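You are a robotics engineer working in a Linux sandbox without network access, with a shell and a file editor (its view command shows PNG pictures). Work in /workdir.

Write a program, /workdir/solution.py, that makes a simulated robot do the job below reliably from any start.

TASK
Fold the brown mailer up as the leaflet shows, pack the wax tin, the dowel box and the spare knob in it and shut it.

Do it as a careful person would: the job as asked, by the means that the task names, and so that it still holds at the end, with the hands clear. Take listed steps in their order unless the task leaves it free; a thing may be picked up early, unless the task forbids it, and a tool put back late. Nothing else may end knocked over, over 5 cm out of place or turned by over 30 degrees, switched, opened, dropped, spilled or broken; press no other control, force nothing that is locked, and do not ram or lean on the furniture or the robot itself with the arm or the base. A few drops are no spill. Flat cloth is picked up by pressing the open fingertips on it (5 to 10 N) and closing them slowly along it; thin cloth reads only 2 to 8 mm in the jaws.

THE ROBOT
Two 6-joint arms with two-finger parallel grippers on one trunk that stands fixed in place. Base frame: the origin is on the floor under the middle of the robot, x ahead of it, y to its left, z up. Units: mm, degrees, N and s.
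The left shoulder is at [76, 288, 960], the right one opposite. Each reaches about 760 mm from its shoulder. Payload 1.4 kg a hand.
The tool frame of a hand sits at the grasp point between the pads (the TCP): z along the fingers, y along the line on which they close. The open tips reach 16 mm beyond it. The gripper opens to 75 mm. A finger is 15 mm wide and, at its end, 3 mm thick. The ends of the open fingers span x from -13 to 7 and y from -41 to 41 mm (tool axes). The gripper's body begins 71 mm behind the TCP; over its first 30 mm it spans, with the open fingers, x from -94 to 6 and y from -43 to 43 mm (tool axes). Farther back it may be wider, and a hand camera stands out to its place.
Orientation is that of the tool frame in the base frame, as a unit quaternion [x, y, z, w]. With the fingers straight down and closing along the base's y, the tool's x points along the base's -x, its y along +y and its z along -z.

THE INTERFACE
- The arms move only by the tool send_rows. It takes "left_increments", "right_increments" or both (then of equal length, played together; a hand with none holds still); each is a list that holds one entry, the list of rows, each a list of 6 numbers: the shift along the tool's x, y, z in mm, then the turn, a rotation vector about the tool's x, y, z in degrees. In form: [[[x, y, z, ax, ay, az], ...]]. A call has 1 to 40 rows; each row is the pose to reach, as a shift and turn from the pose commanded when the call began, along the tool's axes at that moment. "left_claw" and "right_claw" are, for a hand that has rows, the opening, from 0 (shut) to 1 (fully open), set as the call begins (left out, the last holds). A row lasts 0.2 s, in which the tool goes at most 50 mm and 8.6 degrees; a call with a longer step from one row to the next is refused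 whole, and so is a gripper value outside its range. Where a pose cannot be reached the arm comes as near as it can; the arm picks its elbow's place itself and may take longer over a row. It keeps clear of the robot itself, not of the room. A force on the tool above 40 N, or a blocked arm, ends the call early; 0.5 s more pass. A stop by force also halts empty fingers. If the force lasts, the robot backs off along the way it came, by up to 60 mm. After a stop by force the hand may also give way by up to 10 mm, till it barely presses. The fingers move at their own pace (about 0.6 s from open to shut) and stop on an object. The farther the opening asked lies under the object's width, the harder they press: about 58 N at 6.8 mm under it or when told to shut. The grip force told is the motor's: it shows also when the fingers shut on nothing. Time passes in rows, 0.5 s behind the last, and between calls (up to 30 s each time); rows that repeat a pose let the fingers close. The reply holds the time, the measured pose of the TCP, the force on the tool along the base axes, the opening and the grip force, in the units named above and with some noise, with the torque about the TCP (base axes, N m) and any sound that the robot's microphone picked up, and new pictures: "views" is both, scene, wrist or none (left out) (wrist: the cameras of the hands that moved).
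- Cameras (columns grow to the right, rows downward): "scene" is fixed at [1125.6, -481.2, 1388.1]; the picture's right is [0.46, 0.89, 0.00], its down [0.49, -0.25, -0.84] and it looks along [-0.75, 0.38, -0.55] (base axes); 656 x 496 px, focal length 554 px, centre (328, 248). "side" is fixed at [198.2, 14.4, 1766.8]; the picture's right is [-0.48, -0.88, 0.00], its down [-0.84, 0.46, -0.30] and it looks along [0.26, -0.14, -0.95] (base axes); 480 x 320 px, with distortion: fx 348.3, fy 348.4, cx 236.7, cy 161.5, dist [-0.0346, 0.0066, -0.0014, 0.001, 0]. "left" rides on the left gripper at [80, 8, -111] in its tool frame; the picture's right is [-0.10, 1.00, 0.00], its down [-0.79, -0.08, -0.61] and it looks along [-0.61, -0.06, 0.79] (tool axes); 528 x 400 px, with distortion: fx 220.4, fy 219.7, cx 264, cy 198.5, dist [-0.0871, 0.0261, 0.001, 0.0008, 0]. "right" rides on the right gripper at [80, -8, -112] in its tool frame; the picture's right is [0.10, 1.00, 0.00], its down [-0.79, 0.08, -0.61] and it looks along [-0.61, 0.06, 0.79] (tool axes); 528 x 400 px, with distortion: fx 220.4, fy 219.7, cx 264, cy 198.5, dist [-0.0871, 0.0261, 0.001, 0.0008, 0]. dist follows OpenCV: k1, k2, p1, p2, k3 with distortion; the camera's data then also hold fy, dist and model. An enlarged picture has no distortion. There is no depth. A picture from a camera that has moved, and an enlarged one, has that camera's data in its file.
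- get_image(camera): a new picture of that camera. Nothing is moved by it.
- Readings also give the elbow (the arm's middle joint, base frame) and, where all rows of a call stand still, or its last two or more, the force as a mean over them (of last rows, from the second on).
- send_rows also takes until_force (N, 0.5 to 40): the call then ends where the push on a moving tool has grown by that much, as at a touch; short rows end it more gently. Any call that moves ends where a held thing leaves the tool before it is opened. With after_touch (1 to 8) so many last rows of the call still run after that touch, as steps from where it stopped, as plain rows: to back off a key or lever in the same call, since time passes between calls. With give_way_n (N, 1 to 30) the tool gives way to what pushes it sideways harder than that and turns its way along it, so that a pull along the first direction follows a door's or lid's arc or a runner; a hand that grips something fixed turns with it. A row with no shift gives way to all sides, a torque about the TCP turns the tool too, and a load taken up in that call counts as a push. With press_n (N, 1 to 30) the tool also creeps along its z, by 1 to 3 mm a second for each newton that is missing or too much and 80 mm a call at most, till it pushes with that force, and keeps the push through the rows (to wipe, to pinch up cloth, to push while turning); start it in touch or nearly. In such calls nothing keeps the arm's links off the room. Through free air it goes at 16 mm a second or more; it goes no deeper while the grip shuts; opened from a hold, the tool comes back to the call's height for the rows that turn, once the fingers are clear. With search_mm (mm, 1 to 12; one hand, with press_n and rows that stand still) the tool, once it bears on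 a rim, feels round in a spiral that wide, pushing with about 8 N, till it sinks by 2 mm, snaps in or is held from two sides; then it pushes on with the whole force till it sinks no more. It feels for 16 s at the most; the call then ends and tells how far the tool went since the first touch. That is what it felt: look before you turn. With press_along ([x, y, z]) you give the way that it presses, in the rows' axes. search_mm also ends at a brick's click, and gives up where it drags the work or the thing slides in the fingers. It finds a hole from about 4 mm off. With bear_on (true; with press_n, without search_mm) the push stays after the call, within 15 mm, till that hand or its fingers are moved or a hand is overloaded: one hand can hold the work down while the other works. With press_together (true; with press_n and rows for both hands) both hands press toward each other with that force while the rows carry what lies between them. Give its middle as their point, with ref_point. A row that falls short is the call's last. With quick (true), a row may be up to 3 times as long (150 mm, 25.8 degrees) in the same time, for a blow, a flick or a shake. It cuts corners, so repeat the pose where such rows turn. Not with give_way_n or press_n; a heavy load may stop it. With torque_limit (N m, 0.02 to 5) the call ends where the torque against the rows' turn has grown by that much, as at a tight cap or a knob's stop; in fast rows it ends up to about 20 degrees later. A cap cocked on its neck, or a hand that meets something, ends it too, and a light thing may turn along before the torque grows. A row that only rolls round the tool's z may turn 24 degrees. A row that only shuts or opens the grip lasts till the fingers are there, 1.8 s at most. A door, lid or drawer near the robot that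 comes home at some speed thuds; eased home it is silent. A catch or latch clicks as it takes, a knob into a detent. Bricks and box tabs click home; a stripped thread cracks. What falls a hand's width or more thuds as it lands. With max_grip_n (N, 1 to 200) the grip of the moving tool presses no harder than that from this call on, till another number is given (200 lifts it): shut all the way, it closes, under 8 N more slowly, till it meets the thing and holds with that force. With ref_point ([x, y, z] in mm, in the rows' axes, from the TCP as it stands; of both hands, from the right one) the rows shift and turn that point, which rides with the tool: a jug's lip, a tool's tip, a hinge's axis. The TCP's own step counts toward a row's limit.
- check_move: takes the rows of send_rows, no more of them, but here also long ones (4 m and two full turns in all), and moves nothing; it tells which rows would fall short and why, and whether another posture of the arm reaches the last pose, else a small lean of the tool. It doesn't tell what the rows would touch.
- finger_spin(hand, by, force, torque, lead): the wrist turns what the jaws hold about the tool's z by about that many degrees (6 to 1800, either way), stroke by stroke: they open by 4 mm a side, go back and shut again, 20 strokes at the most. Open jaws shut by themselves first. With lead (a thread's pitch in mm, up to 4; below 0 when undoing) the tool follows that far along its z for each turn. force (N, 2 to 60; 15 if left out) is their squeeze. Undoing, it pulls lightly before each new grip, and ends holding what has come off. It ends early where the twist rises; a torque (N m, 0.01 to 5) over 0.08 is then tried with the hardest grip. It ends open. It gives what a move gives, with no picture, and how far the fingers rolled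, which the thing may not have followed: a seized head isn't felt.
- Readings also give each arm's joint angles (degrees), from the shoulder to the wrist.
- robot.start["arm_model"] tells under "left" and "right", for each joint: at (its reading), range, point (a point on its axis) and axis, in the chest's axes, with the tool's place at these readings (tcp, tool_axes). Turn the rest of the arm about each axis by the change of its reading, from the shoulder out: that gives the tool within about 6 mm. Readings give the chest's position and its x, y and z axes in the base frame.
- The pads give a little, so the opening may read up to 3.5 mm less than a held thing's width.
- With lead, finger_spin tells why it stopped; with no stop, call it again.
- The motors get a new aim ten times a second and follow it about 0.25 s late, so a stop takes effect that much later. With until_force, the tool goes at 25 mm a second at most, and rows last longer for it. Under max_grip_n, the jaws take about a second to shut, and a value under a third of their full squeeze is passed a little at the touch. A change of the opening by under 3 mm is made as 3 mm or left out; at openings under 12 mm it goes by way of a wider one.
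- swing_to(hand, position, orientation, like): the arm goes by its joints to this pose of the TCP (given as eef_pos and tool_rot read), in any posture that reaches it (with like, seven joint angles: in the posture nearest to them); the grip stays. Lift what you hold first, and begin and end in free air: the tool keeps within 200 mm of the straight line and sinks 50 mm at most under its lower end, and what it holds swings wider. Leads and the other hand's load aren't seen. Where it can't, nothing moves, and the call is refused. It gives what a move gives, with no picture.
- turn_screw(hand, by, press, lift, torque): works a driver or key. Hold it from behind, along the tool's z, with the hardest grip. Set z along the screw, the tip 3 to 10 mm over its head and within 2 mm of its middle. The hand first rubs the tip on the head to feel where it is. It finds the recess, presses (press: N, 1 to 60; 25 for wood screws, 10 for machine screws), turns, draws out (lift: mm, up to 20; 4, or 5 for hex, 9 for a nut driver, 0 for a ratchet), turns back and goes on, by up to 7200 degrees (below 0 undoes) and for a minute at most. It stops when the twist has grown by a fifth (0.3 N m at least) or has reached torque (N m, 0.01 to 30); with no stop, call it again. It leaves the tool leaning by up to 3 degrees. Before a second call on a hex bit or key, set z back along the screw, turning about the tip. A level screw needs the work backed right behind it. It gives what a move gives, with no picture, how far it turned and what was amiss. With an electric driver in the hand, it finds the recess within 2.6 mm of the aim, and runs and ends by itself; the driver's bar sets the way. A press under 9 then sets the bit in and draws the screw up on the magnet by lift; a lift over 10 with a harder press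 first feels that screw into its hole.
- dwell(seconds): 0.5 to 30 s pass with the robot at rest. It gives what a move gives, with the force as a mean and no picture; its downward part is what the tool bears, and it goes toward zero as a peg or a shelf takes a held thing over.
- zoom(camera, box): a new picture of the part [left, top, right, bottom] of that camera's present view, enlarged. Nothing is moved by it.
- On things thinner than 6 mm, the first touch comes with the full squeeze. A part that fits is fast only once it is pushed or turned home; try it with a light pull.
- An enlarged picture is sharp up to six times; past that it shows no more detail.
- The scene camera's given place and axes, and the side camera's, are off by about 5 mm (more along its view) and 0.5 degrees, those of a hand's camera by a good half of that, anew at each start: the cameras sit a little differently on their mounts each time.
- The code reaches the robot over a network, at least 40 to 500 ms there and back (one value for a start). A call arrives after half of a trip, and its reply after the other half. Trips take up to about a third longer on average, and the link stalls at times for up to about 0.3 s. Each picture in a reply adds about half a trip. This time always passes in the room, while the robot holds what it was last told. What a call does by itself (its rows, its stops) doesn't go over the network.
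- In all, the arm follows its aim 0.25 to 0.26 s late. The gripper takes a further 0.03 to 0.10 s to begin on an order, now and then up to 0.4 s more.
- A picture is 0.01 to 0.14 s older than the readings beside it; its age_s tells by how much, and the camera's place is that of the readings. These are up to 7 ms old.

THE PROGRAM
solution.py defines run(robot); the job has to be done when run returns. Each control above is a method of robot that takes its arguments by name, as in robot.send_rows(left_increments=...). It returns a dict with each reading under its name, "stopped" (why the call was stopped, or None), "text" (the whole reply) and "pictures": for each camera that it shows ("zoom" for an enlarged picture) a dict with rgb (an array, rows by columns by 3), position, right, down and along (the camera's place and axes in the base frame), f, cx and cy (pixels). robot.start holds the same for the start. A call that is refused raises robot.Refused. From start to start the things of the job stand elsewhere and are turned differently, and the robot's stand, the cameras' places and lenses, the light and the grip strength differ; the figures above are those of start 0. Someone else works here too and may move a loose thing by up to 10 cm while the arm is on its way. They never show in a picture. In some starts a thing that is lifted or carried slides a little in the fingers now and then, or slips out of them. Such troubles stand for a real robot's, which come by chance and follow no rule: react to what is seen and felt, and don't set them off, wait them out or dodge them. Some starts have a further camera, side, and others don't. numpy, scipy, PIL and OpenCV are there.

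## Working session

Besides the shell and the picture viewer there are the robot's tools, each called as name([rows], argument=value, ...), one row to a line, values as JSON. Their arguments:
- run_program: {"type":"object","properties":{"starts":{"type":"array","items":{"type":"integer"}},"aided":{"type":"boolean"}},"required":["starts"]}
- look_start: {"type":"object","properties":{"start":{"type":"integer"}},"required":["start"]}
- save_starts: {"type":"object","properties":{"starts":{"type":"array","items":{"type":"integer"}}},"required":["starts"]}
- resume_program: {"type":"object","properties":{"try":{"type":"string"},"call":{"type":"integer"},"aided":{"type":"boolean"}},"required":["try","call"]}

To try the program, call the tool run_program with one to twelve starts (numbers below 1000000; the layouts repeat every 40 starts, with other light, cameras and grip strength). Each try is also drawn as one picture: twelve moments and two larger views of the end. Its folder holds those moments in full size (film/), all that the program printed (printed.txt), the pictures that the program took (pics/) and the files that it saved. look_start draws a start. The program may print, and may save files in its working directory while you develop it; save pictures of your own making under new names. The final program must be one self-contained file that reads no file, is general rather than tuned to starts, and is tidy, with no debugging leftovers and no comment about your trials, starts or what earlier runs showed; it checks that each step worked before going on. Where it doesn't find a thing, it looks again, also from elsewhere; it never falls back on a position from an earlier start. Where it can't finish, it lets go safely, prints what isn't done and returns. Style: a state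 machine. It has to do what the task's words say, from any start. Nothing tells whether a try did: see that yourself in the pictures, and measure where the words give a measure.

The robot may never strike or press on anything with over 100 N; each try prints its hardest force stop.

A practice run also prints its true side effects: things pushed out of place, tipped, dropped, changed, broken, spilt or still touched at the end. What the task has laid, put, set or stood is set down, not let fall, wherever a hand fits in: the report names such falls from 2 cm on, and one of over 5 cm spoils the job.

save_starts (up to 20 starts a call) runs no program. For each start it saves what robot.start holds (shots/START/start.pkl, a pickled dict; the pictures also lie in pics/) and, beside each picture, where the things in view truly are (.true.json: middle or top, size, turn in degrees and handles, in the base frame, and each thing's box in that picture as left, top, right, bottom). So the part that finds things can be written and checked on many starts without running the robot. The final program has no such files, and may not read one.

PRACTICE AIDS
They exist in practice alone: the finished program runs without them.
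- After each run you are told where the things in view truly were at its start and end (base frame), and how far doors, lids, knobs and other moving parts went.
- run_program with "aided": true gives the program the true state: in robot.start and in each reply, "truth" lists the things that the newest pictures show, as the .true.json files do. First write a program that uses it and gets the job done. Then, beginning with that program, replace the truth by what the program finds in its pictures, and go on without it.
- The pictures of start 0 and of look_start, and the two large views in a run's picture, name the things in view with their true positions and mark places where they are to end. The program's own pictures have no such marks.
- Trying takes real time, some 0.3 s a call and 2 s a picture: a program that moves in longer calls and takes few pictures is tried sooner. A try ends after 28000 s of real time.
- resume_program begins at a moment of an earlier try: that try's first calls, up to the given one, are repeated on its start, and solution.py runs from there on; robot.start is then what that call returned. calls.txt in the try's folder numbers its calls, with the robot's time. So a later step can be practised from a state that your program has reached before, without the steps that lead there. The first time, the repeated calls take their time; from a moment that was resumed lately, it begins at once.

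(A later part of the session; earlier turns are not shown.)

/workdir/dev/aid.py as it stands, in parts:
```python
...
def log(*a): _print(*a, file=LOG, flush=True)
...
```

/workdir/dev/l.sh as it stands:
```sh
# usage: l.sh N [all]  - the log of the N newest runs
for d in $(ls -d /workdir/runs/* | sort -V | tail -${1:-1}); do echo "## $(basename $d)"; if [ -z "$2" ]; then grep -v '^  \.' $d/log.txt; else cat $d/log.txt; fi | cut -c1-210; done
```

run_program(starts=[3,12,22,6], aided=true)

```text
start 3: the program ran to its end; ended at 864 s after 409 calls; force stops 2, the hardest at 50 N; side effects: none; picture: runs/060_start3/film.png
truly, at the start (base frame, mm): brown mailer middle [489.0, -19.0, 741.0], turned -82.0 degrees; wax tin middle [566.0, 342.0, 750.0], turned -134.0 degrees; brown mailer inside top [493.0, -18.0, 742.0], turned -82.0 degrees; dowel box middle [570.0, -324.0, 750.0], turned -114.0 degrees; spare knob middle [504.0, -441.0, 751.0], turned 94.0 degrees; brown mailer left front ear middle [392.0, 86.0, 741.0], turned to -0.0 degrees (shut 90.0, open 0.0); brown mailer left outer wall middle [472.0, 103.0, 741.0], turned to 0.0 degrees (shut 90.0, open 0.0); brown mailer left wall top middle [468.0, 132.0, 741.0], turned to 0.0 degrees (shut 90.0, open 0.0); brown mailer front wall middle [408.0, -31.0, 741.0], turned to 0.0 degrees (shut 90.0, open 0.0); brown mailer right front ear middle [426.0, -147.0, 741.0], turned to -0.0 degrees (shut 90.0, open 0.0); brown mailer left inner wall middle [463.0, 161.0, 741.0], turned to 0.0 degrees (shut 90.0, open 0.0); brown mailer right wall top middle [511.0, -169.0, 741.0], turned to 0.0 degrees (shut 90.0, open 0.0); brown mailer right inner wall middle [515.0, -198.0,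 741.0], turned to 0.0 degrees (shut 90.0, open 0.0); brown mailer right outer wall middle [507.0, -140.0, 741.0], turned to 0.0 degrees (shut 90.0, open 0.0); brown mailer left back ear middle [553.0, 110.0, 741.0], turned to 0.0 degrees (shut 90.0, open 0.0); brown mailer back wall middle [572.0, -7.0, 741.0], turned to -0.0 degrees (shut 90.0, open 0.0)
truly, at the end (base frame, mm): brown mailer middle [421.0, 15.0, 741.0], turned -95.0 degrees; wax tin middle [429.0, 441.0, 750.0], turned -133.0 degrees; brown mailer inside top [425.0, 14.0, 742.0], turned -95.0 degrees; dowel box middle [392.0, -488.0, 750.0], turned -135.0 degrees; spare knob middle [504.0, -441.0, 751.0], turned 94.0 degrees; brown mailer right lid wing middle [475.0, -96.0, 852.0], turned to 19.9 degrees (shut 90.0, open 0.0); brown mailer right inner wall middle [412.0, -95.0, 808.0], turned to 7.3 degrees (shut 90.0, open 0.0); brown mailer right wall top middle [410.0, -113.0, 785.0], turned to 70.9 degrees (shut 90.0, open 0.0); brown mailer tuck flap middle [502.0, 8.0, 927.0], turned to -1.3 degrees (shut 90.0, open 0.0); brown mailer left lid wing middle [500.0, 116.0, 851.0], turned to -0.2 degrees (shut 90.0, open 0.0); brown mailer right front ear middle [381.0, -75.0, 767.0], turned to 92.6 degrees (shut 90.0, open 0.0); brown mailer right outer wall middle [412.0, -98.0, 762.0], turned to 51.2 degrees (shut 90.0, open 0.0); brown mailer left front ear middle [396.0, 109.0, 767.0], turned to 92.4 degrees (shut 90.0, open 0.0); brown mailer lid middle [491.0, 9.0, 849.0], turned to -0.9 degrees (shut 90.0, open 0.0); brown mailer right back ear middle [448.0, -81.0, 769.0], turned to 90.0 degrees (shut 90.0, open 0.0); brown mailer left inner wall middle [436.0, 194.0, 756.0], turned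 to 0.0 degrees (shut 90.0, open 0.0)
truly, parts that move: brown mailer left front ear turns from 90 (shut) to 0 (open) degrees: -0 at the start, -18.8 to 156.1 on the way, 92.4 at the end; brown mailer left outer wall turns from 90 (shut) to 0 (open) degrees: 0 at the start, -0.1 to 24 on the way, 10.4 at the end; brown mailer left wall top turns from 90 (shut) to 0 (open) degrees: 0 at the start, 0 to 0.3 on the way, 0.3 at the end; brown mailer front wall turns from 90 (shut) to 0 (open) degrees: 0 at the start, -25.5 to 149.1 on the way, 88 at the end; brown mailer right front ear turns from 90 (shut) to 0 (open) degrees: -0 at the start, -18.8 to 155.6 on the way, 92.6 at the end; brown mailer left inner wall turns from 90 (shut) to 0 (open) degrees: 0 at the start, 0 to 0.1 on the way, 0 at the end; brown mailer right wall top turns from 90 (shut) to 0 (open) degrees: 0 at the start, -0.8 to 135.4 on the way, 70.9 at the end; brown mailer right inner wall turns from 90 (shut) to 0 (open) degrees: 0 at the start, -31.6 to 116.3 on the way, 7.3 at the end
In "sides": a move was stopped (stopped in row 2 (right hand): the force on the tool passed its limit at 50 N (the readings are from after the stop); the commanded pose is now the measured one).
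In "sides": a move was stopped (stopped in row 3 (right hand): the force on the tool passed its limit at 45 N (the readings are from after the stop); the commanded pose is now the measured one).
Not done: could not roll the right side wall in; the mailer is not packed and shut.

start 12: the program ran to its end; ended at 569 s after 297 calls; force stops 0; side effects: none; picture: runs/060_start12/film.png
truly, at the start (base frame, mm): brown mailer middle [348.0, 43.0, 741.0], turned -105.0 degrees; wax tin middle [556.0, 275.0, 750.0], turned -131.0 degrees; brown mailer inside top [352.0, 42.0, 742.0], turned -105.0 degrees; dowel box middle [403.0, -241.0, 750.0], turned -69.0 degrees; spare knob middle [514.0, -343.0, 751.0], turned 143.0 degrees; brown mailer left front ear middle [299.0, 178.0, 741.0], turned to -0.0 degrees (shut 90.0, open 0.0); brown mailer left outer wall middle [379.0, 162.0, 741.0], turned to 0.0 degrees (shut 90.0, open 0.0); brown mailer front wall middle [268.0, 64.0, 741.0], turned to 0.0 degrees (shut 90.0, open 0.0); brown mailer left wall top middle [387.0, 191.0, 741.0], turned to 0.0 degrees (shut 90.0, open 0.0); brown mailer left inner wall middle [394.0, 219.0, 741.0], turned to 0.0 degrees (shut 90.0, open 0.0); brown mailer left back ear middle [457.0, 137.0, 741.0], turned to 0.0 degrees (shut 90.0, open 0.0); brown mailer back wall middle [428.0, 22.0, 741.0], turned to -0.0 degrees (shut 90.0, open 0.0); brown mailer right inner wall middle [302.0, -132.0, 741.0], turned to 0.0 degrees (shut 90.0, open 0.0); brown mailer right wall top middle [309.0, -104.0, 741.0], turned to 0.0 degrees (shut 90.0, open 0.0); brown mailer right outer wall middle [317.0, -75.0, 741.0], turned to 0.0 degrees (shut 90.0, open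 0.0); brown mailer right front ear middle [239.0, -50.0, 741.0], turned to -0.0 degrees (shut 90.0, open 0.0)
truly, at the end (base frame, mm): brown mailer middle [396.0, 2.0, 741.0], turned -91.0 degrees; wax tin middle [428.0, 442.0, 750.0], turned -131.0 degrees; brown mailer inside top [400.0, 1.0, 742.0], turned -91.0 degrees; dowel box middle [540.0, -495.0, 750.0], turned -76.0 degrees; spare knob middle [420.0, -433.0, 751.0], turned 143.0 degrees; brown mailer right lid wing middle [485.0, -108.0, 846.0], turned to 0.1 degrees (shut 90.0, open 0.0); brown mailer right front ear middle [328.0, -115.0, 764.0], turned to 0.0 degrees (shut 90.0, open 0.0); brown mailer left front ear middle [332.0, 121.0, 764.0], turned to -0.1 degrees (shut 90.0, open 0.0); brown mailer left lid wing middle [489.0, 107.0, 846.0], turned to 0.7 degrees (shut 90.0, open 0.0); brown mailer tuck flap middle [511.0, -1.0, 919.0], turned to 0.5 degrees (shut 90.0, open 0.0); brown mailer right wall top middle [393.0, -151.0, 741.0], turned to -0.3 degrees (shut 90.0, open 0.0); brown mailer right inner wall middle [392.0, -180.0, 741.0], turned to 0.3 degrees (shut 90.0, open 0.0); brown mailer right outer wall middle [394.0, -121.0, 741.0], turned to 0.0 degrees (shut 90.0, open 0.0); brown mailer lid middle [486.0, 0.0, 844.0], turned to -0.2 degrees (shut 90.0, open 0.0); brown mailer left inner wall middle [399.0, 183.0, 741.0], turned to -0.0 degrees (shut 90.0, open 0.0); brown mailer left wall top middle [399.0, 154.0, 741.0], turned to -0.0 degrees (shut 90.0, open 0.0)
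truly, parts that move: brown mailer left front ear turns from 90 (shut) to 0 (open) degrees: -0 at the start, -0.1 to -0 on the way, -0.1 at the end; brown mailer left outer wall turns from 90 (shut) to 0 (open) degrees: 0 at the start, 0 to 0.8 on the way, 0.1 at the end; brown mailer front wall turns from 90 (shut) to 0 (open) degrees: 0 at the start, -26.6 to 123.4 on the way, 66.4 at the end; brown mailer left wall top turns from 90 (shut) to 0 (open) degrees: 0 at the start, 0 to 0 on the way, -0 at the end; brown mailer left inner wall turns from 90 (shut) to 0 (open) degrees: 0 at the start, 0 to 0 on the way, -0 at the end; brown mailer left back ear turns from 90 (shut) to 0 (open) degrees: 0 at the start, 0 to 0.8 on the way, 0.1 at the end; brown mailer back wall turns from 90 (shut) to 0 (open) degrees: -0 at the start, -0 to 143.7 on the way, 71.7 at the end; brown mailer right inner wall turns from 90 (shut) to 0 (open) degrees: 0 at the start, 0 to 0.4 on the way, 0.3 at the end
Not done: could not fold the front wall upright; the mailer is not packed and shut.

start 22: the program ran to its end; ended at 942 s after 503 calls; force stops 5, the hardest at 43 N; side effects: none; picture: runs/060_start22/film.png
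truly, at the start (base frame, mm): brown mailer middle [360.0, -5.0, 741.0], turned -88.0 degrees; wax tin middle [550.0, 217.0, 750.0], turned 31.0 degrees; brown mailer inside top [364.0, -5.0, 742.0], turned -88.0 degrees; dowel box middle [420.0, -356.0, 750.0], turned -15.0 degrees; spare knob middle [497.0, -207.0, 751.0], turned -28.0 degrees; brown mailer left inner wall middle [352.0, 176.0, 741.0], turned to 0.0 degrees (shut 90.0, open 0.0); brown mailer left wall top middle [354.0, 147.0, 741.0], turned to 0.0 degrees (shut 90.0, open 0.0); brown mailer right inner wall middle [368.0, -186.0, 741.0], turned to 0.0 degrees (shut 90.0, open 0.0); brown mailer left outer wall middle [355.0, 118.0, 741.0], turned to 0.0 degrees (shut 90.0, open 0.0); brown mailer left back ear middle [436.0, 116.0, 741.0], turned to 0.0 degrees (shut 90.0, open 0.0); brown mailer left front ear middle [274.0, 109.0, 741.0], turned to -0.0 degrees (shut 90.0, open 0.0); brown mailer right wall top middle [366.0, -157.0, 741.0], turned to 0.0 degrees (shut 90.0, open 0.0)
truly, at the end (base frame, mm): brown mailer middle [414.0, 5.0, 741.0], turned -92.0 degrees; wax tin middle [430.0, 452.0, 750.0], turned 32.0 degrees; brown mailer inside top [418.0, 5.0, 742.0], turned -92.0 degrees; dowel box middle [343.0, -425.0, 750.0], turned -44.0 degrees; spare knob middle [461.0, -485.0, 751.0], turned -28.0 degrees; brown mailer right front ear middle [379.0, -85.0, 767.0], turned to 94.7 degrees (shut 90.0, open 0.0); brown mailer left front ear middle [385.0, 100.0, 767.0], turned to 90.8 degrees (shut 90.0, open 0.0); brown mailer right lid wing middle [530.0, -103.0, 832.0], turned to 28.0 degrees (shut 90.0, open 0.0); brown mailer right back ear middle [465.0, -86.0, 776.0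], turned to 97.4 degrees (shut 90.0, open 0.0); brown mailer right wall top middle [409.0, -147.0, 741.0], turned to -0.5 degrees (shut 90.0, open 0.0); brown mailer right inner wall middle [408.0, -176.0, 741.0], turned to 0.5 degrees (shut 90.0, open 0.0); brown mailer right outer wall middle [410.0, -117.0, 741.0], turned to 0.1 degrees (shut 90.0, open 0.0); brown mailer front wall middle [358.0, 7.0, 768.0], turned to 88.5 degrees (shut 90.0, open 0.0); brown mailer left inner wall middle [420.0, 187.0, 741.0], turned to 0.1 degrees (shut 90.0, open 0.0); brown mailer left wall top middle [419.0, 158.0, 741.0], turned to -0.1 degrees (shut 90.0, open 0.0); brown mailer left outer wall middle [418.0, 128.0, 741.0], turned to 0.1 degrees (shut 90.0, open 0.0)
truly, parts that move: brown mailer left inner wall turns from 90 (shut) to 0 (open) degrees: 0 at the start, 0 to 0.5 on the way, 0.1 at the end; brown mailer left wall top turns from 90 (shut) to 0 (open) degrees: 0 at the start, -0.5 to 0 on the way, -0.1 at the end; brown mailer right inner wall turns from 90 (shut) to 0 (open) degrees: 0 at the start, 0 to 0.6 on the way, 0.5 at the end; brown mailer left outer wall turns from 90 (shut) to 0 (open) degrees: 0 at the start, -0.3 to 1.4 on the way, 0.1 at the end; brown mailer left back ear turns from 90 (shut) to 0 (open) degrees: 0 at the start, 0 to 162.6 on the way, 96.7 at the end; brown mailer left front ear turns from 90 (shut) to 0 (open) degrees: -0 at the start, -17.4 to 153.4 on the way, 90.8 at the end; brown mailer right wall top turns from 90 (shut) to 0 (open) degrees: 0 at the start, -0.5 to 0 on the way, -0.5 at the end; brown mailer right front ear turns from 90 (shut) to 0 (open) degrees: -0 at the start, -17.4 to 159.2 on the way, 94.7 at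 the end
In "align": a move was stopped (stopped in row 13 (right hand): the force on the tool passed its limit at 40 N (the readings are from after the stop); the commanded pose is now the measured one).
In "align": a move was stopped (stopped in row 4 (left hand): the force on the tool passed its limit at 43 N (the readings are from after the stop); the commanded pose is now the measured one).
In "align": a move was stopped (stopped in row 9 (right hand): the force on the tool passed its limit at 40 N (the readings are from after the stop); the commanded pose is now the measured one).
In "pry": a move was stopped (stopped in row 6 (left hand): the force on the tool passed its limit at 40 N (the readings are from after the stop); the commanded pose is now the measured one).
In "raise_front": a move was stopped (stopped in row 6 (left hand): the force on the tool passed its limit at 40 N (the readings are from after the stop); the commanded pose is now the measured one).
Not done: could not fold the back wall upright; the mailer is not packed and shut.

start 6: the program ran to its end; ended at 573 s after 336 calls; force stops 0; side effects: none; picture: runs/060_start6/film.png
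truly, at the start (base frame, mm): brown mailer middle [416.0, -89.0, 741.0], turned -109.0 degrees; wax tin middle [675.0, 125.0, 750.0], turned 85.0 degrees; brown mailer inside top [420.0, -90.0, 742.0], turned -109.0 degrees; dowel box middle [615.0, -239.0, 752.0], turned -83.0 degrees; spare knob middle [455.0, -347.0, 751.0], turned -62.0 degrees; brown mailer left front ear middle [376.0, 49.0, 741.0], turned to -0.0 degrees (shut 90.0, open 0.0); brown mailer front wall middle [337.0, -63.0, 741.0], turned to 0.0 degrees (shut 90.0, open 0.0); brown mailer right inner wall middle [358.0, -261.0, 741.0], turned to 0.0 degrees (shut 90.0, open 0.0); brown mailer right wall top middle [367.0, -233.0, 741.0], turned to 0.0 degrees (shut 90.0, open 0.0); brown mailer left outer wall middle [455.0, 28.0, 741.0], turned to -0.0 degrees (shut 90.0, open 0.0); brown mailer right front ear middle [301.0, -175.0, 741.0], turned to -0.0 degrees (shut 90.0, open 0.0); brown mailer right outer wall middle [377.0, -206.0, 741.0], turned to 0.0 degrees (shut 90.0, open 0.0); brown mailer left wall top middle [464.0, 55.0, 741.0], turned to -0.0 degrees (shut 90.0, open 0.0); brown mailer left inner wall middle [474.0, 83.0, 741.0], turned to -0.0 degrees (shut 90.0, open 0.0); brown mailer right back ear middle [455.0, -227.0, 741.0], turned to 0.0 degrees (shut 90.0, open 0.0); brown mailer left back ear middle [531.0, -3.0, 741.0], turned to 0.0 degrees (shut 90.0, open 0.0)
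truly, at the end (base frame, mm): brown mailer middle [401.0, 8.0, 741.0], turned -90.0 degrees; wax tin middle [421.0, 446.0, 750.0], turned 85.0 degrees; brown mailer inside top [405.0, 8.0, 742.0], turned -90.0 degrees; dowel box middle [544.0, -489.0, 750.0], turned -89.0 degrees; spare knob middle [424.0, -428.0, 751.0], turned -63.0 degrees; brown mailer right lid wing middle [490.0, -100.0, 847.0], turned to 0.2 degrees (shut 90.0, open 0.0); brown mailer right front ear middle [333.0, -109.0, 764.0], turned to 0.0 degrees (shut 90.0, open 0.0); brown mailer left lid wing middle [492.0, 115.0, 847.0], turned to 0.2 degrees (shut 90.0, open 0.0); brown mailer left front ear middle [334.0, 127.0, 764.0], turned to 0.0 degrees (shut 90.0, open 0.0); brown mailer tuck flap middle [515.0, 7.0, 920.0], turned to -0.0 degrees (shut 90.0, open 0.0); brown mailer right wall top middle [400.0, -144.0, 741.0], turned to -0.4 degrees (shut 90.0, open 0.0); brown mailer right inner wall middle [400.0, -173.0, 741.0], turned to 0.4 degrees (shut 90.0, open 0.0); brown mailer lid middle [490.0, 8.0, 845.0], turned to -0.2 degrees (shut 90.0, open 0.0); brown mailer right outer wall middle [400.0, -115.0, 741.0], turned to 0.0 degrees (shut 90.0, open 0.0); brown mailer left inner wall middle [402.0, 189.0, 741.0], turned to 0.1 degrees (shut 90.0, open 0.0); brown mailer front wall middle [333.0, 9.0, 765.0], turned to 62.5 degrees (shut 90.0, open 0.0)
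truly, parts that move: brown mailer left front ear turns from 90 (shut) to 0 (open) degrees: -0 at the start, -0 to -0 on the way, 0 at the end; brown mailer front wall turns from 90 (shut) to 0 (open) degrees: 0 at the start, -26 to 121.9 on the way, 62.5 at the end; brown mailer right inner wall turns from 90 (shut) to 0 (open) degrees: 0 at the start, 0 to 0.5 on the way, 0.4 at the end; brown mailer right wall top turns from 90 (shut) to 0 (open) degrees: 0 at the start, -0.5 to 0 on the way, -0.4 at the end; brown mailer left outer wall turns from 90 (shut) to 0 (open) degrees: -0 at the start, -0 to 0.8 on the way, 0.1 at the end; brown mailer right front ear turns from 90 (shut) to 0 (open) degrees: -0 at the start, -0 to -0 on the way, 0 at the end; brown mailer right outer wall turns from 90 (shut) to 0 (open) degrees: 0 at the start, -3 to 0.9 on the way, 0 at the end; brown mailer left wall top turns from 90 (shut) to 0 (open) degrees: -0 at the start, -0.1 to -0 on the way, -0.1 at the end
Not done: could not fold the front wall upright; the mailer is not packed and shut.
```

```bash
cd /workdir && sh dev/l.sh 4 | grep -v "^  thing\|STATE clear\|STATE align" | cut -c1-170
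```

```text
## 060_start3
STATE calibrate 0..80 t151 real120
cal edge 314.0 Counter({'right': 20, 'left': 20, 'scene': 2, 'side': 2}) miss [1.8 2.8 3.5]
LOOK 1 n112 t212 q0.88 481,-18,-81.9 offset[-7.9  1.5  0.1] d[0. 0. 0.] (0s)
LOOK 2 n124 t248 q0.81 444,65,-131.6 d[ 1.1 -0.4 -0.7] (0s)
LOOK 3 n136 t277 q0.85 448,118,169.8 d[ 1.2 -0.3 -0.3] (0s)
LOOK 4 n148 t305 q0.88 476,101,100.3 d[ 2.5 -0.3  0.2] (0s)
LOOK 5 n160 t328 q0.86 436,107,100.8 d[ 2.2 -0.4 -0.3] (0s)
LOOK 6 n176 t359 q0.78 431,106,101.2 d[1.3 0.6 0.1] fw~15 (1s)
STATE pry 160..176 t359 real348
LOOK 7 n193 t392 q0.73 413,104,100.4 d[ 1.6  0.2 -0.7] fw~20 (1s)
STATE pry 176..193 t392 real382
LOOK 8 n207 t422 q0.70 397,99,100.6 d[ 1.8 -0.9 -0.5] fw~39 (1s)
STATE raise_front 193..207 t422 real415
LOOK 9 n221 t452 q0.72 392,95,101.4 d[ 2.1 -1.1 -0.7] fw=70-1 (1s)
STATE raise_front 207..221 t452 real446
LOOK 10 n245 t517 q0.63 399,163,-105.0 d[ 3.2 -1.5 -0.1] fw=41-2 bw=72-0 (3s)
STATE raise_back 221..245 t517 real547
LOOK 11 n258 t542 q0.72 403,1,-90.2 d[ 3.5 -1.4 -0.3] fw~39 (1s)
STATE turn 245..258 t542 real574
LOOK 12 n271 t573 q0.72 402,1,-90.4 d[ 1.5 -1.1 -0.5] fw=88-1 rfe=-6+0 lfe=-6+1 (1s)
STATE square_front 258..271 t573 real606
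LOOK 13 n292 t627 q0.66 404,1,-90.9 d[ 1.5 -1.2  0. ] fw=80+1 lfe=93+2 lbe~92 (3s)
STATE ears 271..292 t627 real689
LOOK 14 n313 t683 q0.67 405,1,-90.5 d[ 0.3 -1.5 -0.6] rfe=93-1 rbe=90-0 (3s)
STATE ears 292..313 t683 real781
LOOK 15 n328 t713 q0.54 404,-2,-91.4 d[ 0.5 -1.  -0.5] fw=89-14! bw~84 rlw=20-17! (1s)
STATE square_back 313..328 t713 real816
LOOK 16 n356 t763 q0.56 406,-2,-90.9 d[ 1.9 -1.  -0. ] fw~88 bw~83 rfe=90+4 row=51+0 rwt=36-28! riw=66+27! low~5 (3s)
STATE sides 328..356 t763 real907
   text 370 stopped in row 2 (right hand): the force on the tool passed its limit at 50 N (the readings are from after the stop); the commanded pose is now the me
STATE sides 356..370 t795 real959
>> In "sides": a move was stopped (stopped in row 2 (right hand): the force on the tool passed its limit at 50 N (the readings are from after the stop); the commanded pos
LOOK 17 n382 t810 q0.66 406,-0,-92.1 d[ 0.7 -0.8 -0.2] fw~89 bw~84 rfe=90+4 rwt=36+11! riw=66-13! (3s)
   text 395 stopped in row 3 (right hand): the force on the tool passed its limit at 45 N (the readings are from after the stop); the commanded pose is now the me
STATE sides 382..395 t842 real1025
>> In "sides": a move was stopped (stopped in row 3 (right hand): the force on the tool passed its limit at 45 N (the readings are from after the stop); the commanded pos
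LOOK 18 n407 t855 q0.62 414,15,-94.7 d[ 1.1 -1.6  0.2] fw~88 bw~83 rfe=93+0 rwt=71-65! riw=7+68! low~8 (3s)
>> Not done: could not roll the right side wall in; the mailer is not packed and shut.
END n409 t863 real1045
## 060_start6
STATE calibrate 0..80 t121 real101
cal edge 274.0 Counter({'right': 20, 'left': 20, 'scene': 2, 'side': 2}) miss [1.7 2.5 3.2]
LOOK 1 n122 t186 q0.90 415,-92,-109.0 offset[-1.3 -2.6  0. ] d[0. 0. 0.] (0s)
LOOK 2 n134 t212 q0.88 392,22,-156.5 d[ 1.7  0.6 -0.5] (0s)
LOOK 3 n146 t235 q0.91 391,110,157.9 d[ 2.7 -0.2 -0.2] (0s)
LOOK 4 n158 t256 q0.90 478,94,116.9 d[ 4.1 -0.9 -0.1] (0s)
LOOK 5 n170 t275 q0.83 408,92,107.2 d[ 2.8 -0.4 -0.8] (0s)
LOOK 6 n182 t292 q0.80 405,104,100.9 d[ 2.6 -0.2 -0.2] (0s)
LOOK 7 n197 t314 q0.80 404,103,100.9 d[ 2.8  0.7 -0.1] fw~1 (1s)
STATE pry 182..197 t314 real321
LOOK 8 n213 t339 q0.67 400,100,100.9 d[ 2.6  0.4 -0.1] fw~11 tf~-3 (1s)
STATE pry 197..213 t339 real347
LOOK 9 n230 t365 q0.68 386,95,99.8 d[ 3.1  0.1 -0.2] fw~19 (1s)
STATE pry 213..230 t365 real376
LOOK 10 n244 t389 q0.72 358,85,99.5 d[ 2.2 -0.  -0.5] fw~24 (1s)
STATE raise_front 230..244 t389 real404
LOOK 11 n258 t414 q0.74 348,81,99.0 d[ 2.2 -0.8  0. ] fw=66-1 (1s)
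STATE raise_front 244..258 t414 real434
LOOK 12 n282 t470 q0.66 377,169,-105.0 d[ 3.5 -1.2 -0. ] fw=44-1 bw=71+0 tf=-0+0 (3s)
STATE raise_back 258..282 t470 real525
LOOK 13 n295 t490 q0.74 403,4,-90.6 d[ 3.  -0.9 -0.6] fw~42 (1s)
STATE turn 282..295 t490 real550
LOOK 14 n308 t517 q0.75 403,4,-90.8 d[ 3.6 -1.3 -0.8] fw=61-1 (1s)
STATE square_front 295..308 t517 real576
LOOK 15 n321 t543 q0.74 403,4,-90.8 d[ 3.6 -1.2 -0.8] fw~61 (1s)
STATE square_front 308..321 t543 real602
LOOK 16 n334 t569 q0.73 403,4,-90.8 d[ 3.6 -1.  -0.8] (1s)
STATE square_front 321..334 t569 real626
>> Not done: could not fold the front wall upright; the mailer is not packed and shut.
END n336 t572 real627
## 060_start12
STATE calibrate 0..80 t135 real106
cal edge 222.0 Counter({'right': 20, 'left': 19, 'scene': 2, 'side': 2}) miss [1.8 2.7 3.9]
LOOK 1 n122 t207 q0.85 352,45,-104.4 offset[4.4 1.7 0.6] d[0. 0. 0.] (0s)
LOOK 2 n134 t233 q0.80 351,104,-155.4 d[ 1.2 -0.2  0.1] (0s)
LOOK 3 n146 t257 q0.87 380,132,159.3 d[ 1.2 -0.2 -0.3] (0s)
LOOK 4 n158 t278 q0.78 394,104,100.6 d[ 2.   0.1 -0. ] (0s)
LOOK 5 n174 t306 q0.47 392,103,100.9 d[ 2.4 -0.1 -0.7] fw~6 (1s)
STATE pry 158..174 t306 real283
LOOK 6 n191 t335 q0.59 376,99,100.5 d[ 2.3 -0.3 -0.1] fw~22 (1s)
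STATE pry 174..191 t335 real315
LOOK 7 n205 t363 q0.59 349,93,100.6 d[ 1.5 -0.5 -0. ] fw=28-3 (1s)
STATE raise_front 191..205 t363 real344
LOOK 8 n219 t391 q0.69 348,91,100.9 d[ 0.6 -1.8 -0.7] fw=65-1 tf~-4 (1s)
STATE raise_front 205..219 t391 real376
LOOK 9 n243 t452 q0.70 384,161,-105.5 d[ 2.2 -1.7 -0.1] fw=43-4 bw=71-0 tf=0-1 (4s)
STATE raise_back 219..243 t452 real474
LOOK 10 n256 t476 q0.72 401,2,-90.2 d[ 2.9 -0.7  0.2] fw~40 (1s)
STATE turn 243..256 t476 real499
LOOK 11 n269 t505 q0.66 403,2,-90.6 d[ 3.1 -0.4 -0.2] fw~62 (1s)
STATE square_front 256..269 t505 real526
LOOK 12 n282 t534 q0.67 403,2,-90.7 d[ 2.5 -0.4 -0.3] fw~63 (1s)
STATE square_front 269..282 t534 real554
LOOK 13 n295 t563 q0.67 403,3,-90.7 d[ 2.3 -1.  -0.3] fw~65 (1s)
STATE square_front 282..295 t563 real582
>> Not done: could not fold the front wall upright; the mailer is not packed and shut.
END n297 t568 real583
## 060_start22
STATE calibrate 0..80 t136 real110
cal edge 172.0 Counter({'right': 20, 'left': 20, 'scene': 2, 'side': 2}) miss [1.7 2.9 3.6]
LOOK 1 n122 t212 q0.85 353,-11,-88.3 offset[-7.  -5.6 -0.3] d[0. 0. 0.] (0s)
LOOK 2 n134 t241 q0.89 402,74,-108.9 d[ 1.5 -0.3 -0.5] (0s)
   text 139 stopped in row 13 (right hand): the force on the tool passed its limit at 40 N (the readings are from after the stop); the commanded pose is now the m
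>> In "align": a move was stopped (stopped in row 13 (right hand): the force on the tool passed its limit at 40 N (the readings are from after the stop); the commanded po
LOOK 3 n151 t272 q0.86 387,88,-134.2 d[ 1.5 -0.3 -0.9] (0s)
LOOK 4 n163 t296 q0.81 361,121,173.4 d[ 3.1  0.8 -0.2] (0s)
LOOK 5 n175 t318 q0.81 331,114,130.6 d[ 2.6  0.5 -0.1] (0s)
   text 177 stopped in row 4 (left hand): the force on the tool passed its limit at 43 N (the readings are from after the stop); the commanded pose is now the mea
>> In "align": a move was stopped (stopped in row 4 (left hand): the force on the tool passed its limit at 43 N (the readings are from after the stop); the commanded pose
LOOK 6 n187 t334 q0.80 329,114,131.0 d[ 2.3  0.8 -0.7] (0s)
   text 192 stopped in row 9 (right hand): the force on the tool passed its limit at 40 N (the readings are from after the stop); the commanded pose is now the me
>> In "align": a move was stopped (stopped in row 9 (right hand): the force on the tool passed its limit at 40 N (the readings are from after the stop); the commanded pos
LOOK 7 n204 t360 q0.82 337,115,127.9 d[ 2.5  0.2 -0.8] (0s)
LOOK 8 n216 t381 q0.81 347,99,116.6 d[ 2.2 -0.1 -0.1] tf~-4 (0s)
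LOOK 9 n228 t403 q0.78 371,102,109.9 d[ 2.5 -0.2 -0.8] (0s)
LOOK 10 n240 t423 q0.78 374,100,109.4 d[ 2.1 -0.1 -0.2] (0s)
LOOK 11 n252 t443 q0.78 374,98,109.7 d[ 1.7 -0.2 -0. ] (0s)
LOOK 12 n264 t464 q0.82 390,102,105.5 d[ 1.9 -1.3 -0.2] tf~-8 (0s)
LOOK 13 n278 t487 q0.81 394,101,105.4 d[ 2.5 -0.1 -0.3] fw~1 (1s)
STATE pry 264..278 t487 real480
   text 280 stopped in row 6 (left hand): the force on the tool passed its limit at 40 N (the readings are from after the stop); the commanded pose is now the mea
STATE pry 278..280 t494 real482
>> In "pry": a move was stopped (stopped in row 6 (left hand): the force on the tool passed its limit at 40 N (the readings are from after the stop); the commanded pose i
LOOK 14 n290 t503 q0.81 394,102,105.4 d[ 2.6  0.1 -0.3] fw~3 (1s)
LOOK 15 n306 t531 q0.71 388,99,105.6 d[ 2.6  0.3 -0. ] fw~15 (1s)
STATE pry 290..306 t531 real517
LOOK 16 n323 t562 q0.65 373,91,104.9 d[ 2.5 -0.5 -0.8] fw~20 (1s)
STATE pry 306..323 t562 real550
   text 325 stopped in row 6 (left hand): the force on the tool passed its limit at 40 N (the readings are from after the stop); the commanded pose is now the mea
STATE raise_front 323..325 t569 real553
>> In "raise_front": a move was stopped (stopped in row 6 (left hand): the force on the tool passed its limit at 40 N (the readings are from after the stop); the commande
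LOOK 17 n335 t578 q0.64 373,91,104.9 d[ 2.2 -0.5 -0.8] fw~20 (1s)
   text 341 stopped in row 4 (left hand): the held thing left the tool; the commanded pose is now the measured one
LOOK 18 n350 t607 q0.64 356,81,104.6 d[ 2.1 -0.2 -0. ] fw~27 (1s)
STATE raise_front 335..350 t607 real592
LOOK 19 n364 t636 q0.75 347,75,104.5 d[ 1.7 -0.4 -0.2] fw=68-2 (1s)
STATE raise_front 350..364 t636 real622
LOOK 20 n388 t697 q0.67 378,162,-106.0 d[ 5.4 -1.  -0.7] fw=47-4 bw=46-1 tf=0-3 (3s)
STATE raise_back 364..388 t697 real718
LOOK 21 n401 t720 q0.62 400,2,-90.2 d[ 3.9 -1.1 -0.9] lbe~3 (1s)
STATE turn 388..401 t720 real745
LOOK 22 n414 t749 q0.64 404,4,-91.9 d[ 0.9 -0.5 -0.6] fw=88-1 tf~6 rfe=-5+1 lfe=-5-0 (1s)
STATE square_front 401..414 t749 real777
LOOK 23 n435 t801 q0.67 403,5,-92.7 d[ 2.1 -0.7 -0.4] fw=81+0 bw~41 lid~-4 tf~13 lfe=91+1 lbe=97-0 llw~7 (3s)
STATE ears 414..435 t801 real857
LOOK 24 n456 t855 q0.60 406,4,-92.3 d[ 1.9 -1.5 -1. ] fw=80+8 rfe=95+3 rbe=98+0 rlw=1+5 (3s)
STATE ears 435..456 t855 real943
LOOK 25 n471 t883 q0.61 407,1,-92.8 d[ 1.7 -1.1 -0.5] fw=88-0 bw~49 rlw=25-17! (1s)
STATE square_back 456..471 t883 real982
LOOK 26 n486 t909 q0.67 408,0,-92.7 d[ 1.4 -2.  -0.4] bw~50 lid~-1 tf~8 (1s)
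STATE square_back 471..486 t909 real1019
LOOK 27 n501 t936 q0.67 409,-2,-92.6 d[ 1.6 -1.2 -0.3] bw~49 tf~4 rlw=28+0 (1s)
STATE square_back 486..501 t936 real1058
>> Not done: could not fold the back wall upright; the mailer is not packed and shut.
END n503 t941 real1060
```

```bash
cd /workdir && cat > dev/r.sh <<'E'
# usage: r.sh RUN from to - the move lines of a run between two calls
awk -v a=$2 -v b=$3 '$1=="." && $2>=a && $2<=b {$1="";print} $1=="text" && $2>=a && $2<=b' /workdir/runs/$1/log.txt | cut -c1-190
E
echo 22; sh dev/r.sh 060_start22 122 140; sh dev/r.sh 060_start22 228 240;  sh dev/r.sh 060_start22 264 300; sh dev/r.sh 060_start22 364 388; echo 6;  sh dev/r.sh 060_start6 258 308; echo 3;  sh dev/r.sh 060_start3 258 271;  sh dev/r.sh 060_start3 328 356
```

```text
22
 123 drag.press_down l w0 e[-1 1 -2] F[0 0 0]
 124 drag.press_down l w0 e[-1 -1 -1] F[-1 0 13]
 125 drag.press_down r w0 e[3 2 0] F[-3 -2 0]
 126 drag.press_down r w0 e[-24 -12 -1] F[-4 -1 17]
 127 drag.move l w0 e[-6 -1 -1] F[ 0 -1 9] r w0 e[ 9 -2 0] F[4 0 9]
 128 drag.move l w0 e[-1 1 -2] F[ 0 0 -1] r w0 e[ 0 -2 -2] F[ 1 0 -1]
 135 drag.press_down l w0 e[-2 0 -1] F[-4 0 0]
 136 drag.press_down l w0 e[ 0 -2 -2] F[-2 0 10]
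 137 drag.press_down r w0 e[-2 -1 -4] F[-1 0 0]
 138 drag.press_down r w0 e[-2 -2 -1] F[-2 0 11]
   text 139 stopped in row 13 (right hand): the force on the tool passed its limit at 40 N (the readings are from after the stop); the commanded pose is now the m
 139 drag.move l w0 e[0 0 0] F[ 2 -1 4] r w0 e[0 0 0] F[1 2 5]
 140 release.grip l w18 e[ 4 -1 0] F[1 0 3]
 229 drag.press_down l w0 e[7 2 0] F[-1 1 0]
 230 drag.press_down l w0 e[12 -4 -1] F[ 0 -1 6]
 231 drag.press_down r w0 e[-5 -3 -7] F[-2 -2 0]
 232 drag.press_down r w0 e[-7 -2 -2] F[ 1 1 15]
 233 drag.move l w0 e[19 -6 -2] F[2 1 0] r w0 e[-10 0 -2] F[-2 2 16]
 234 drag.move l w0 e[6 0 1] F[ 1 1 -1] r w0 e[-6 -1 -9] F[0 0 0]
 265 pry_front.press_down l w75 e[ 1 -2 6] F[-2 1 0]
 266 pry_front.press_down l w75 e[ 6 -8 -2] F[-1 2 18]
 267 pry_front.grip l w68 e[ 4 -9 -2] F[ 1 -1 18]
 268 pry_front.go l w68 e[ 1 -1 -2] F[-6 4 21]
 269 pry_front.go l w54 e[-5 -2 -4] F[-4 2 21]
 270 pry_front.go l w29 e[-13 -4 -7] F[-5 2 20]
 271 pry_front.go l w75 e[ 6 -1 2] F[-1 0 -1]
 272 pry_front.go l w75 e[ 3 -1 4] F[-3 2 0]
 279 pry_front.press_down l w75 e[2 0 6] F[-3 1 0]
   text 280 stopped in row 6 (left hand): the force on the tool passed its limit at 40 N (the readings are from after the stop); the commanded pose is now the mea
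 280 pry_front.press_down l w75 e[0 0 0] F[-2 2 0]
 281 release.grip l w75 e[0 0 0] F[-1 0 1]
 282 release.shift l w75 e[ 1 0 -2] F[ 2 -2 -1]
 291 pry_front.press_down l w75 e[ 1 -1 1] F[-3 1 -1]
 292 pry_front.press_down l w74 e[ 3 -3 -3] F[-1 0 21]
 293 pry_front.grip l w68 e[ 4 -4 -3] F[ 0 0 21]
 294 pry_front.go l w68 e[ 0 -1 -3] F[-1 0 27]
 295 pry_front.go l w67 e[-2 -1 -3] F[ 0 0 26]
 296 pry_front.go l w66 e[-3 -1 -3] F[-1 2 27]
 297 pry_front.go l w57 e[ 0 -1 -4] F[ 2 3 19]
 298 pry_front.go l w22 e[-12 -6 -13] F[ 2 1 14]
 299 pry_front.go l w75 e[ 3 1 -2] F[ 0 0 -1]
 300 pry_front.go l w75 e[ 1 0 -1] F[-4 1 0]
 365 raise_back.take_front l w55 e[ 1 1 -2] F[-2 2 -2]
 366 raise_back.take_front l w55 e[1 0 0] F[ 0 -1 0]
 367 raise_back.take_front l w2 e[-2 0 0] F[ 2 -1 3]
 368 raise_back.take_front l w2 e[ 3 0 -1] F[1 1 9]
 369 carry.go l w2 e[-8 1 0] F[-4 0 6]
 370 fold_back.press_down r w0 e[-4 -1 0] F[0 0 2]
 371 fold_back.press_down r w0 e[-12 -5 -2] F[-1 0 20]
 372 fold_back.go l w2 e[9 1 1] F[ 1 2 13]
 373 fold_back.go l w2 e[11 2 3] F[ 0 3 17]
 374 fold_back.go l w2 e[11 2 2] F[-1 3 15]
 375 fold_back.go r w0 e[-3 -5 -3] F[-2 0 0]
 377 fold_back.go l w2 e[30 10 40] F[-5 0 25]
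 379 fold_back.go l w2 e[2 3 1] F[-1 0 5]
 380 carry.go l w2 e[ 0 -2 0] F[0 1 6]
 381 raise_back.let_go l w50 e[-1 -1 -2] F[0 0 0]
 382 raise_back.let_go l w50 e[-2 -1 -4] F[ 1 -1 -1]
6
 259 raise_back.take_front l w55 e[0 1 0] F[-2 1 -1]
 260 raise_back.take_front l w55 e[2 2 0] F[ 0 -1 0]
 261 raise_back.take_front l w2 e[-3 2 0] F[0 0 1]
 262 raise_back.take_front l w2 e[ 2 0 -1] F[0 4 8]
 263 carry.go l w2 e[-5 1 0] F[-4 1 1]
 264 fold_back.press_down r w0 e[ 0 0 -2] F[0 1 0]
 265 fold_back.press_down r w0 e[-2 -3 -3] F[-6 -6 27]
 266 fold_back.go l w2 e[6 1 2] F[ 1 4 12]
 267 fold_back.go l w2 e[6 2 2] F[-2 3 17]
 268 fold_back.go l w2 e[6 2 1] F[-1 3 14]
 269 fold_back.go r w0 e[ 1 0 -2] F[ 0 0 -1]
 271 fold_back.go l w2 e[2 1 2] F[-2 1 4]
 273 fold_back.go l w2 e[0 1 0] F[-2 1 1]
 274 carry.go l w2 e[-3 1 0] F[1 2 9]
 275 raise_back.let_go l w50 e[-1 0 0] F[0 0 0]
 276 raise_back.let_go l w50 e[ 0 -1 -1] F[0 0 1]
 283 bring_back.take_front l w55 e[ 1 1 -1] F[0 0 0]
 284 bring_back.take_front l w55 e[-1 1 0] F[-1 0 0]
 285 bring_back.take_front l w2 e[10 -1 6] F[-4 1 9]
 286 bring_back.take_front l w2 e[3 0 1] F[-1 -1 15]
 287 carry.go l w2 e[1 5 1] F[-1 2 2]
 288 bring_back.let_go l w50 e[ 0 2 -1] F[0 0 1]
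 289 bring_back.let_go l w50 e[ 2 0 -2] F[0 1 0]
 296 pin_side.press_down r w75 e[-1 1 -1] F[-2 0 0]
 297 pin_side.press_down r w75 e[-1 -3 0] F[-2 1 23]
 299 crease_fro.go l w0 e[22 -5 4] F[0 0 1]
 301 crease_fro.go l w0 e[ 0 -1 -2] F[0 0 0]
 302 square_fro.lift_off r w75 e[-1 1 -2] F[ 1 0 -1]
3
 259 pin_side.press_down r w75 e[ 0 -1 0] F[-2 0 0]
 260 pin_side.press_down r w75 e[-4 -4 0] F[-2 -1 25]
 262 crease_fro.go l w0 e[1 1 2] F[-5 0 10]
 264 crease_fro.go l w0 e[ 0 0 -2] F[ 0 0 -1]
 265 square_fro.lift_off r w75 e[-3 1 0] F[ 1 0 -1]
 329 hold_front.take_front l w55 e[0 0 0] F[-1 1 -1]
 330 hold_front.take_front l w55 e[0 1 1] F[ 1 -1 1]
 331 hold_front.take_front l w2 e[1 1 0] F[0 0 1]
 332 hold_front.take_front l w2 e[0 2 1] F[ 0 1 11]
 333 roll_side.go l w2 e[1 1 1] F[0 1 6]
 335 roll_side.go r w0 e[ 0 -1 -1] F[ 2 -1 -1]
 336 roll_side.move r w0 e[-1 -2 -3] F[ 0 -1 -1] l w2 e[0 0 1] F[-1 1 5]
 337 roll_side.go l w2 e[1 1 1] F[ 0 -2 13]
 338 roll_side.go r w0 e[-2 -3 -3] F[-1 -2 -1]
 339 roll_side.go r w30 e[-2 -2 -2] F[-1 -1 -1]
 340 roll_side.go r w30 e[ 0 -2 0] F[-1 -1 4]
 341 roll_side.go r w30 e[2 3 2] F[-1 -1 2]
 342 roll_side.go r w30 e[2 3 1] F[-1 -1 0]
 343 roll_side.go r w6 e[1 0 1] F[ 0 -1 2]
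 344 roll_side.go r w6 e[-2 -1 2] F[ 0 0 16]
 345 roll_side.go r w6 e[-2 -1 0] F[ 0 0 12]
 346 roll_side.go r w6 e[-3 -1 -2] F[1 1 6]
 347 roll_side.go r w25 e[0 1 0] F[ 2 2 -1]
 348 roll_side.back_off r w25 e[ 0 -1 -2] F[2 0 0]
 349 sides.let_go l w40 e[ 1 0 -1] F[-1 0 0]
 350 sides.let_go l w40 e[ 0 0 -1] F[ 1 1 -1]
```

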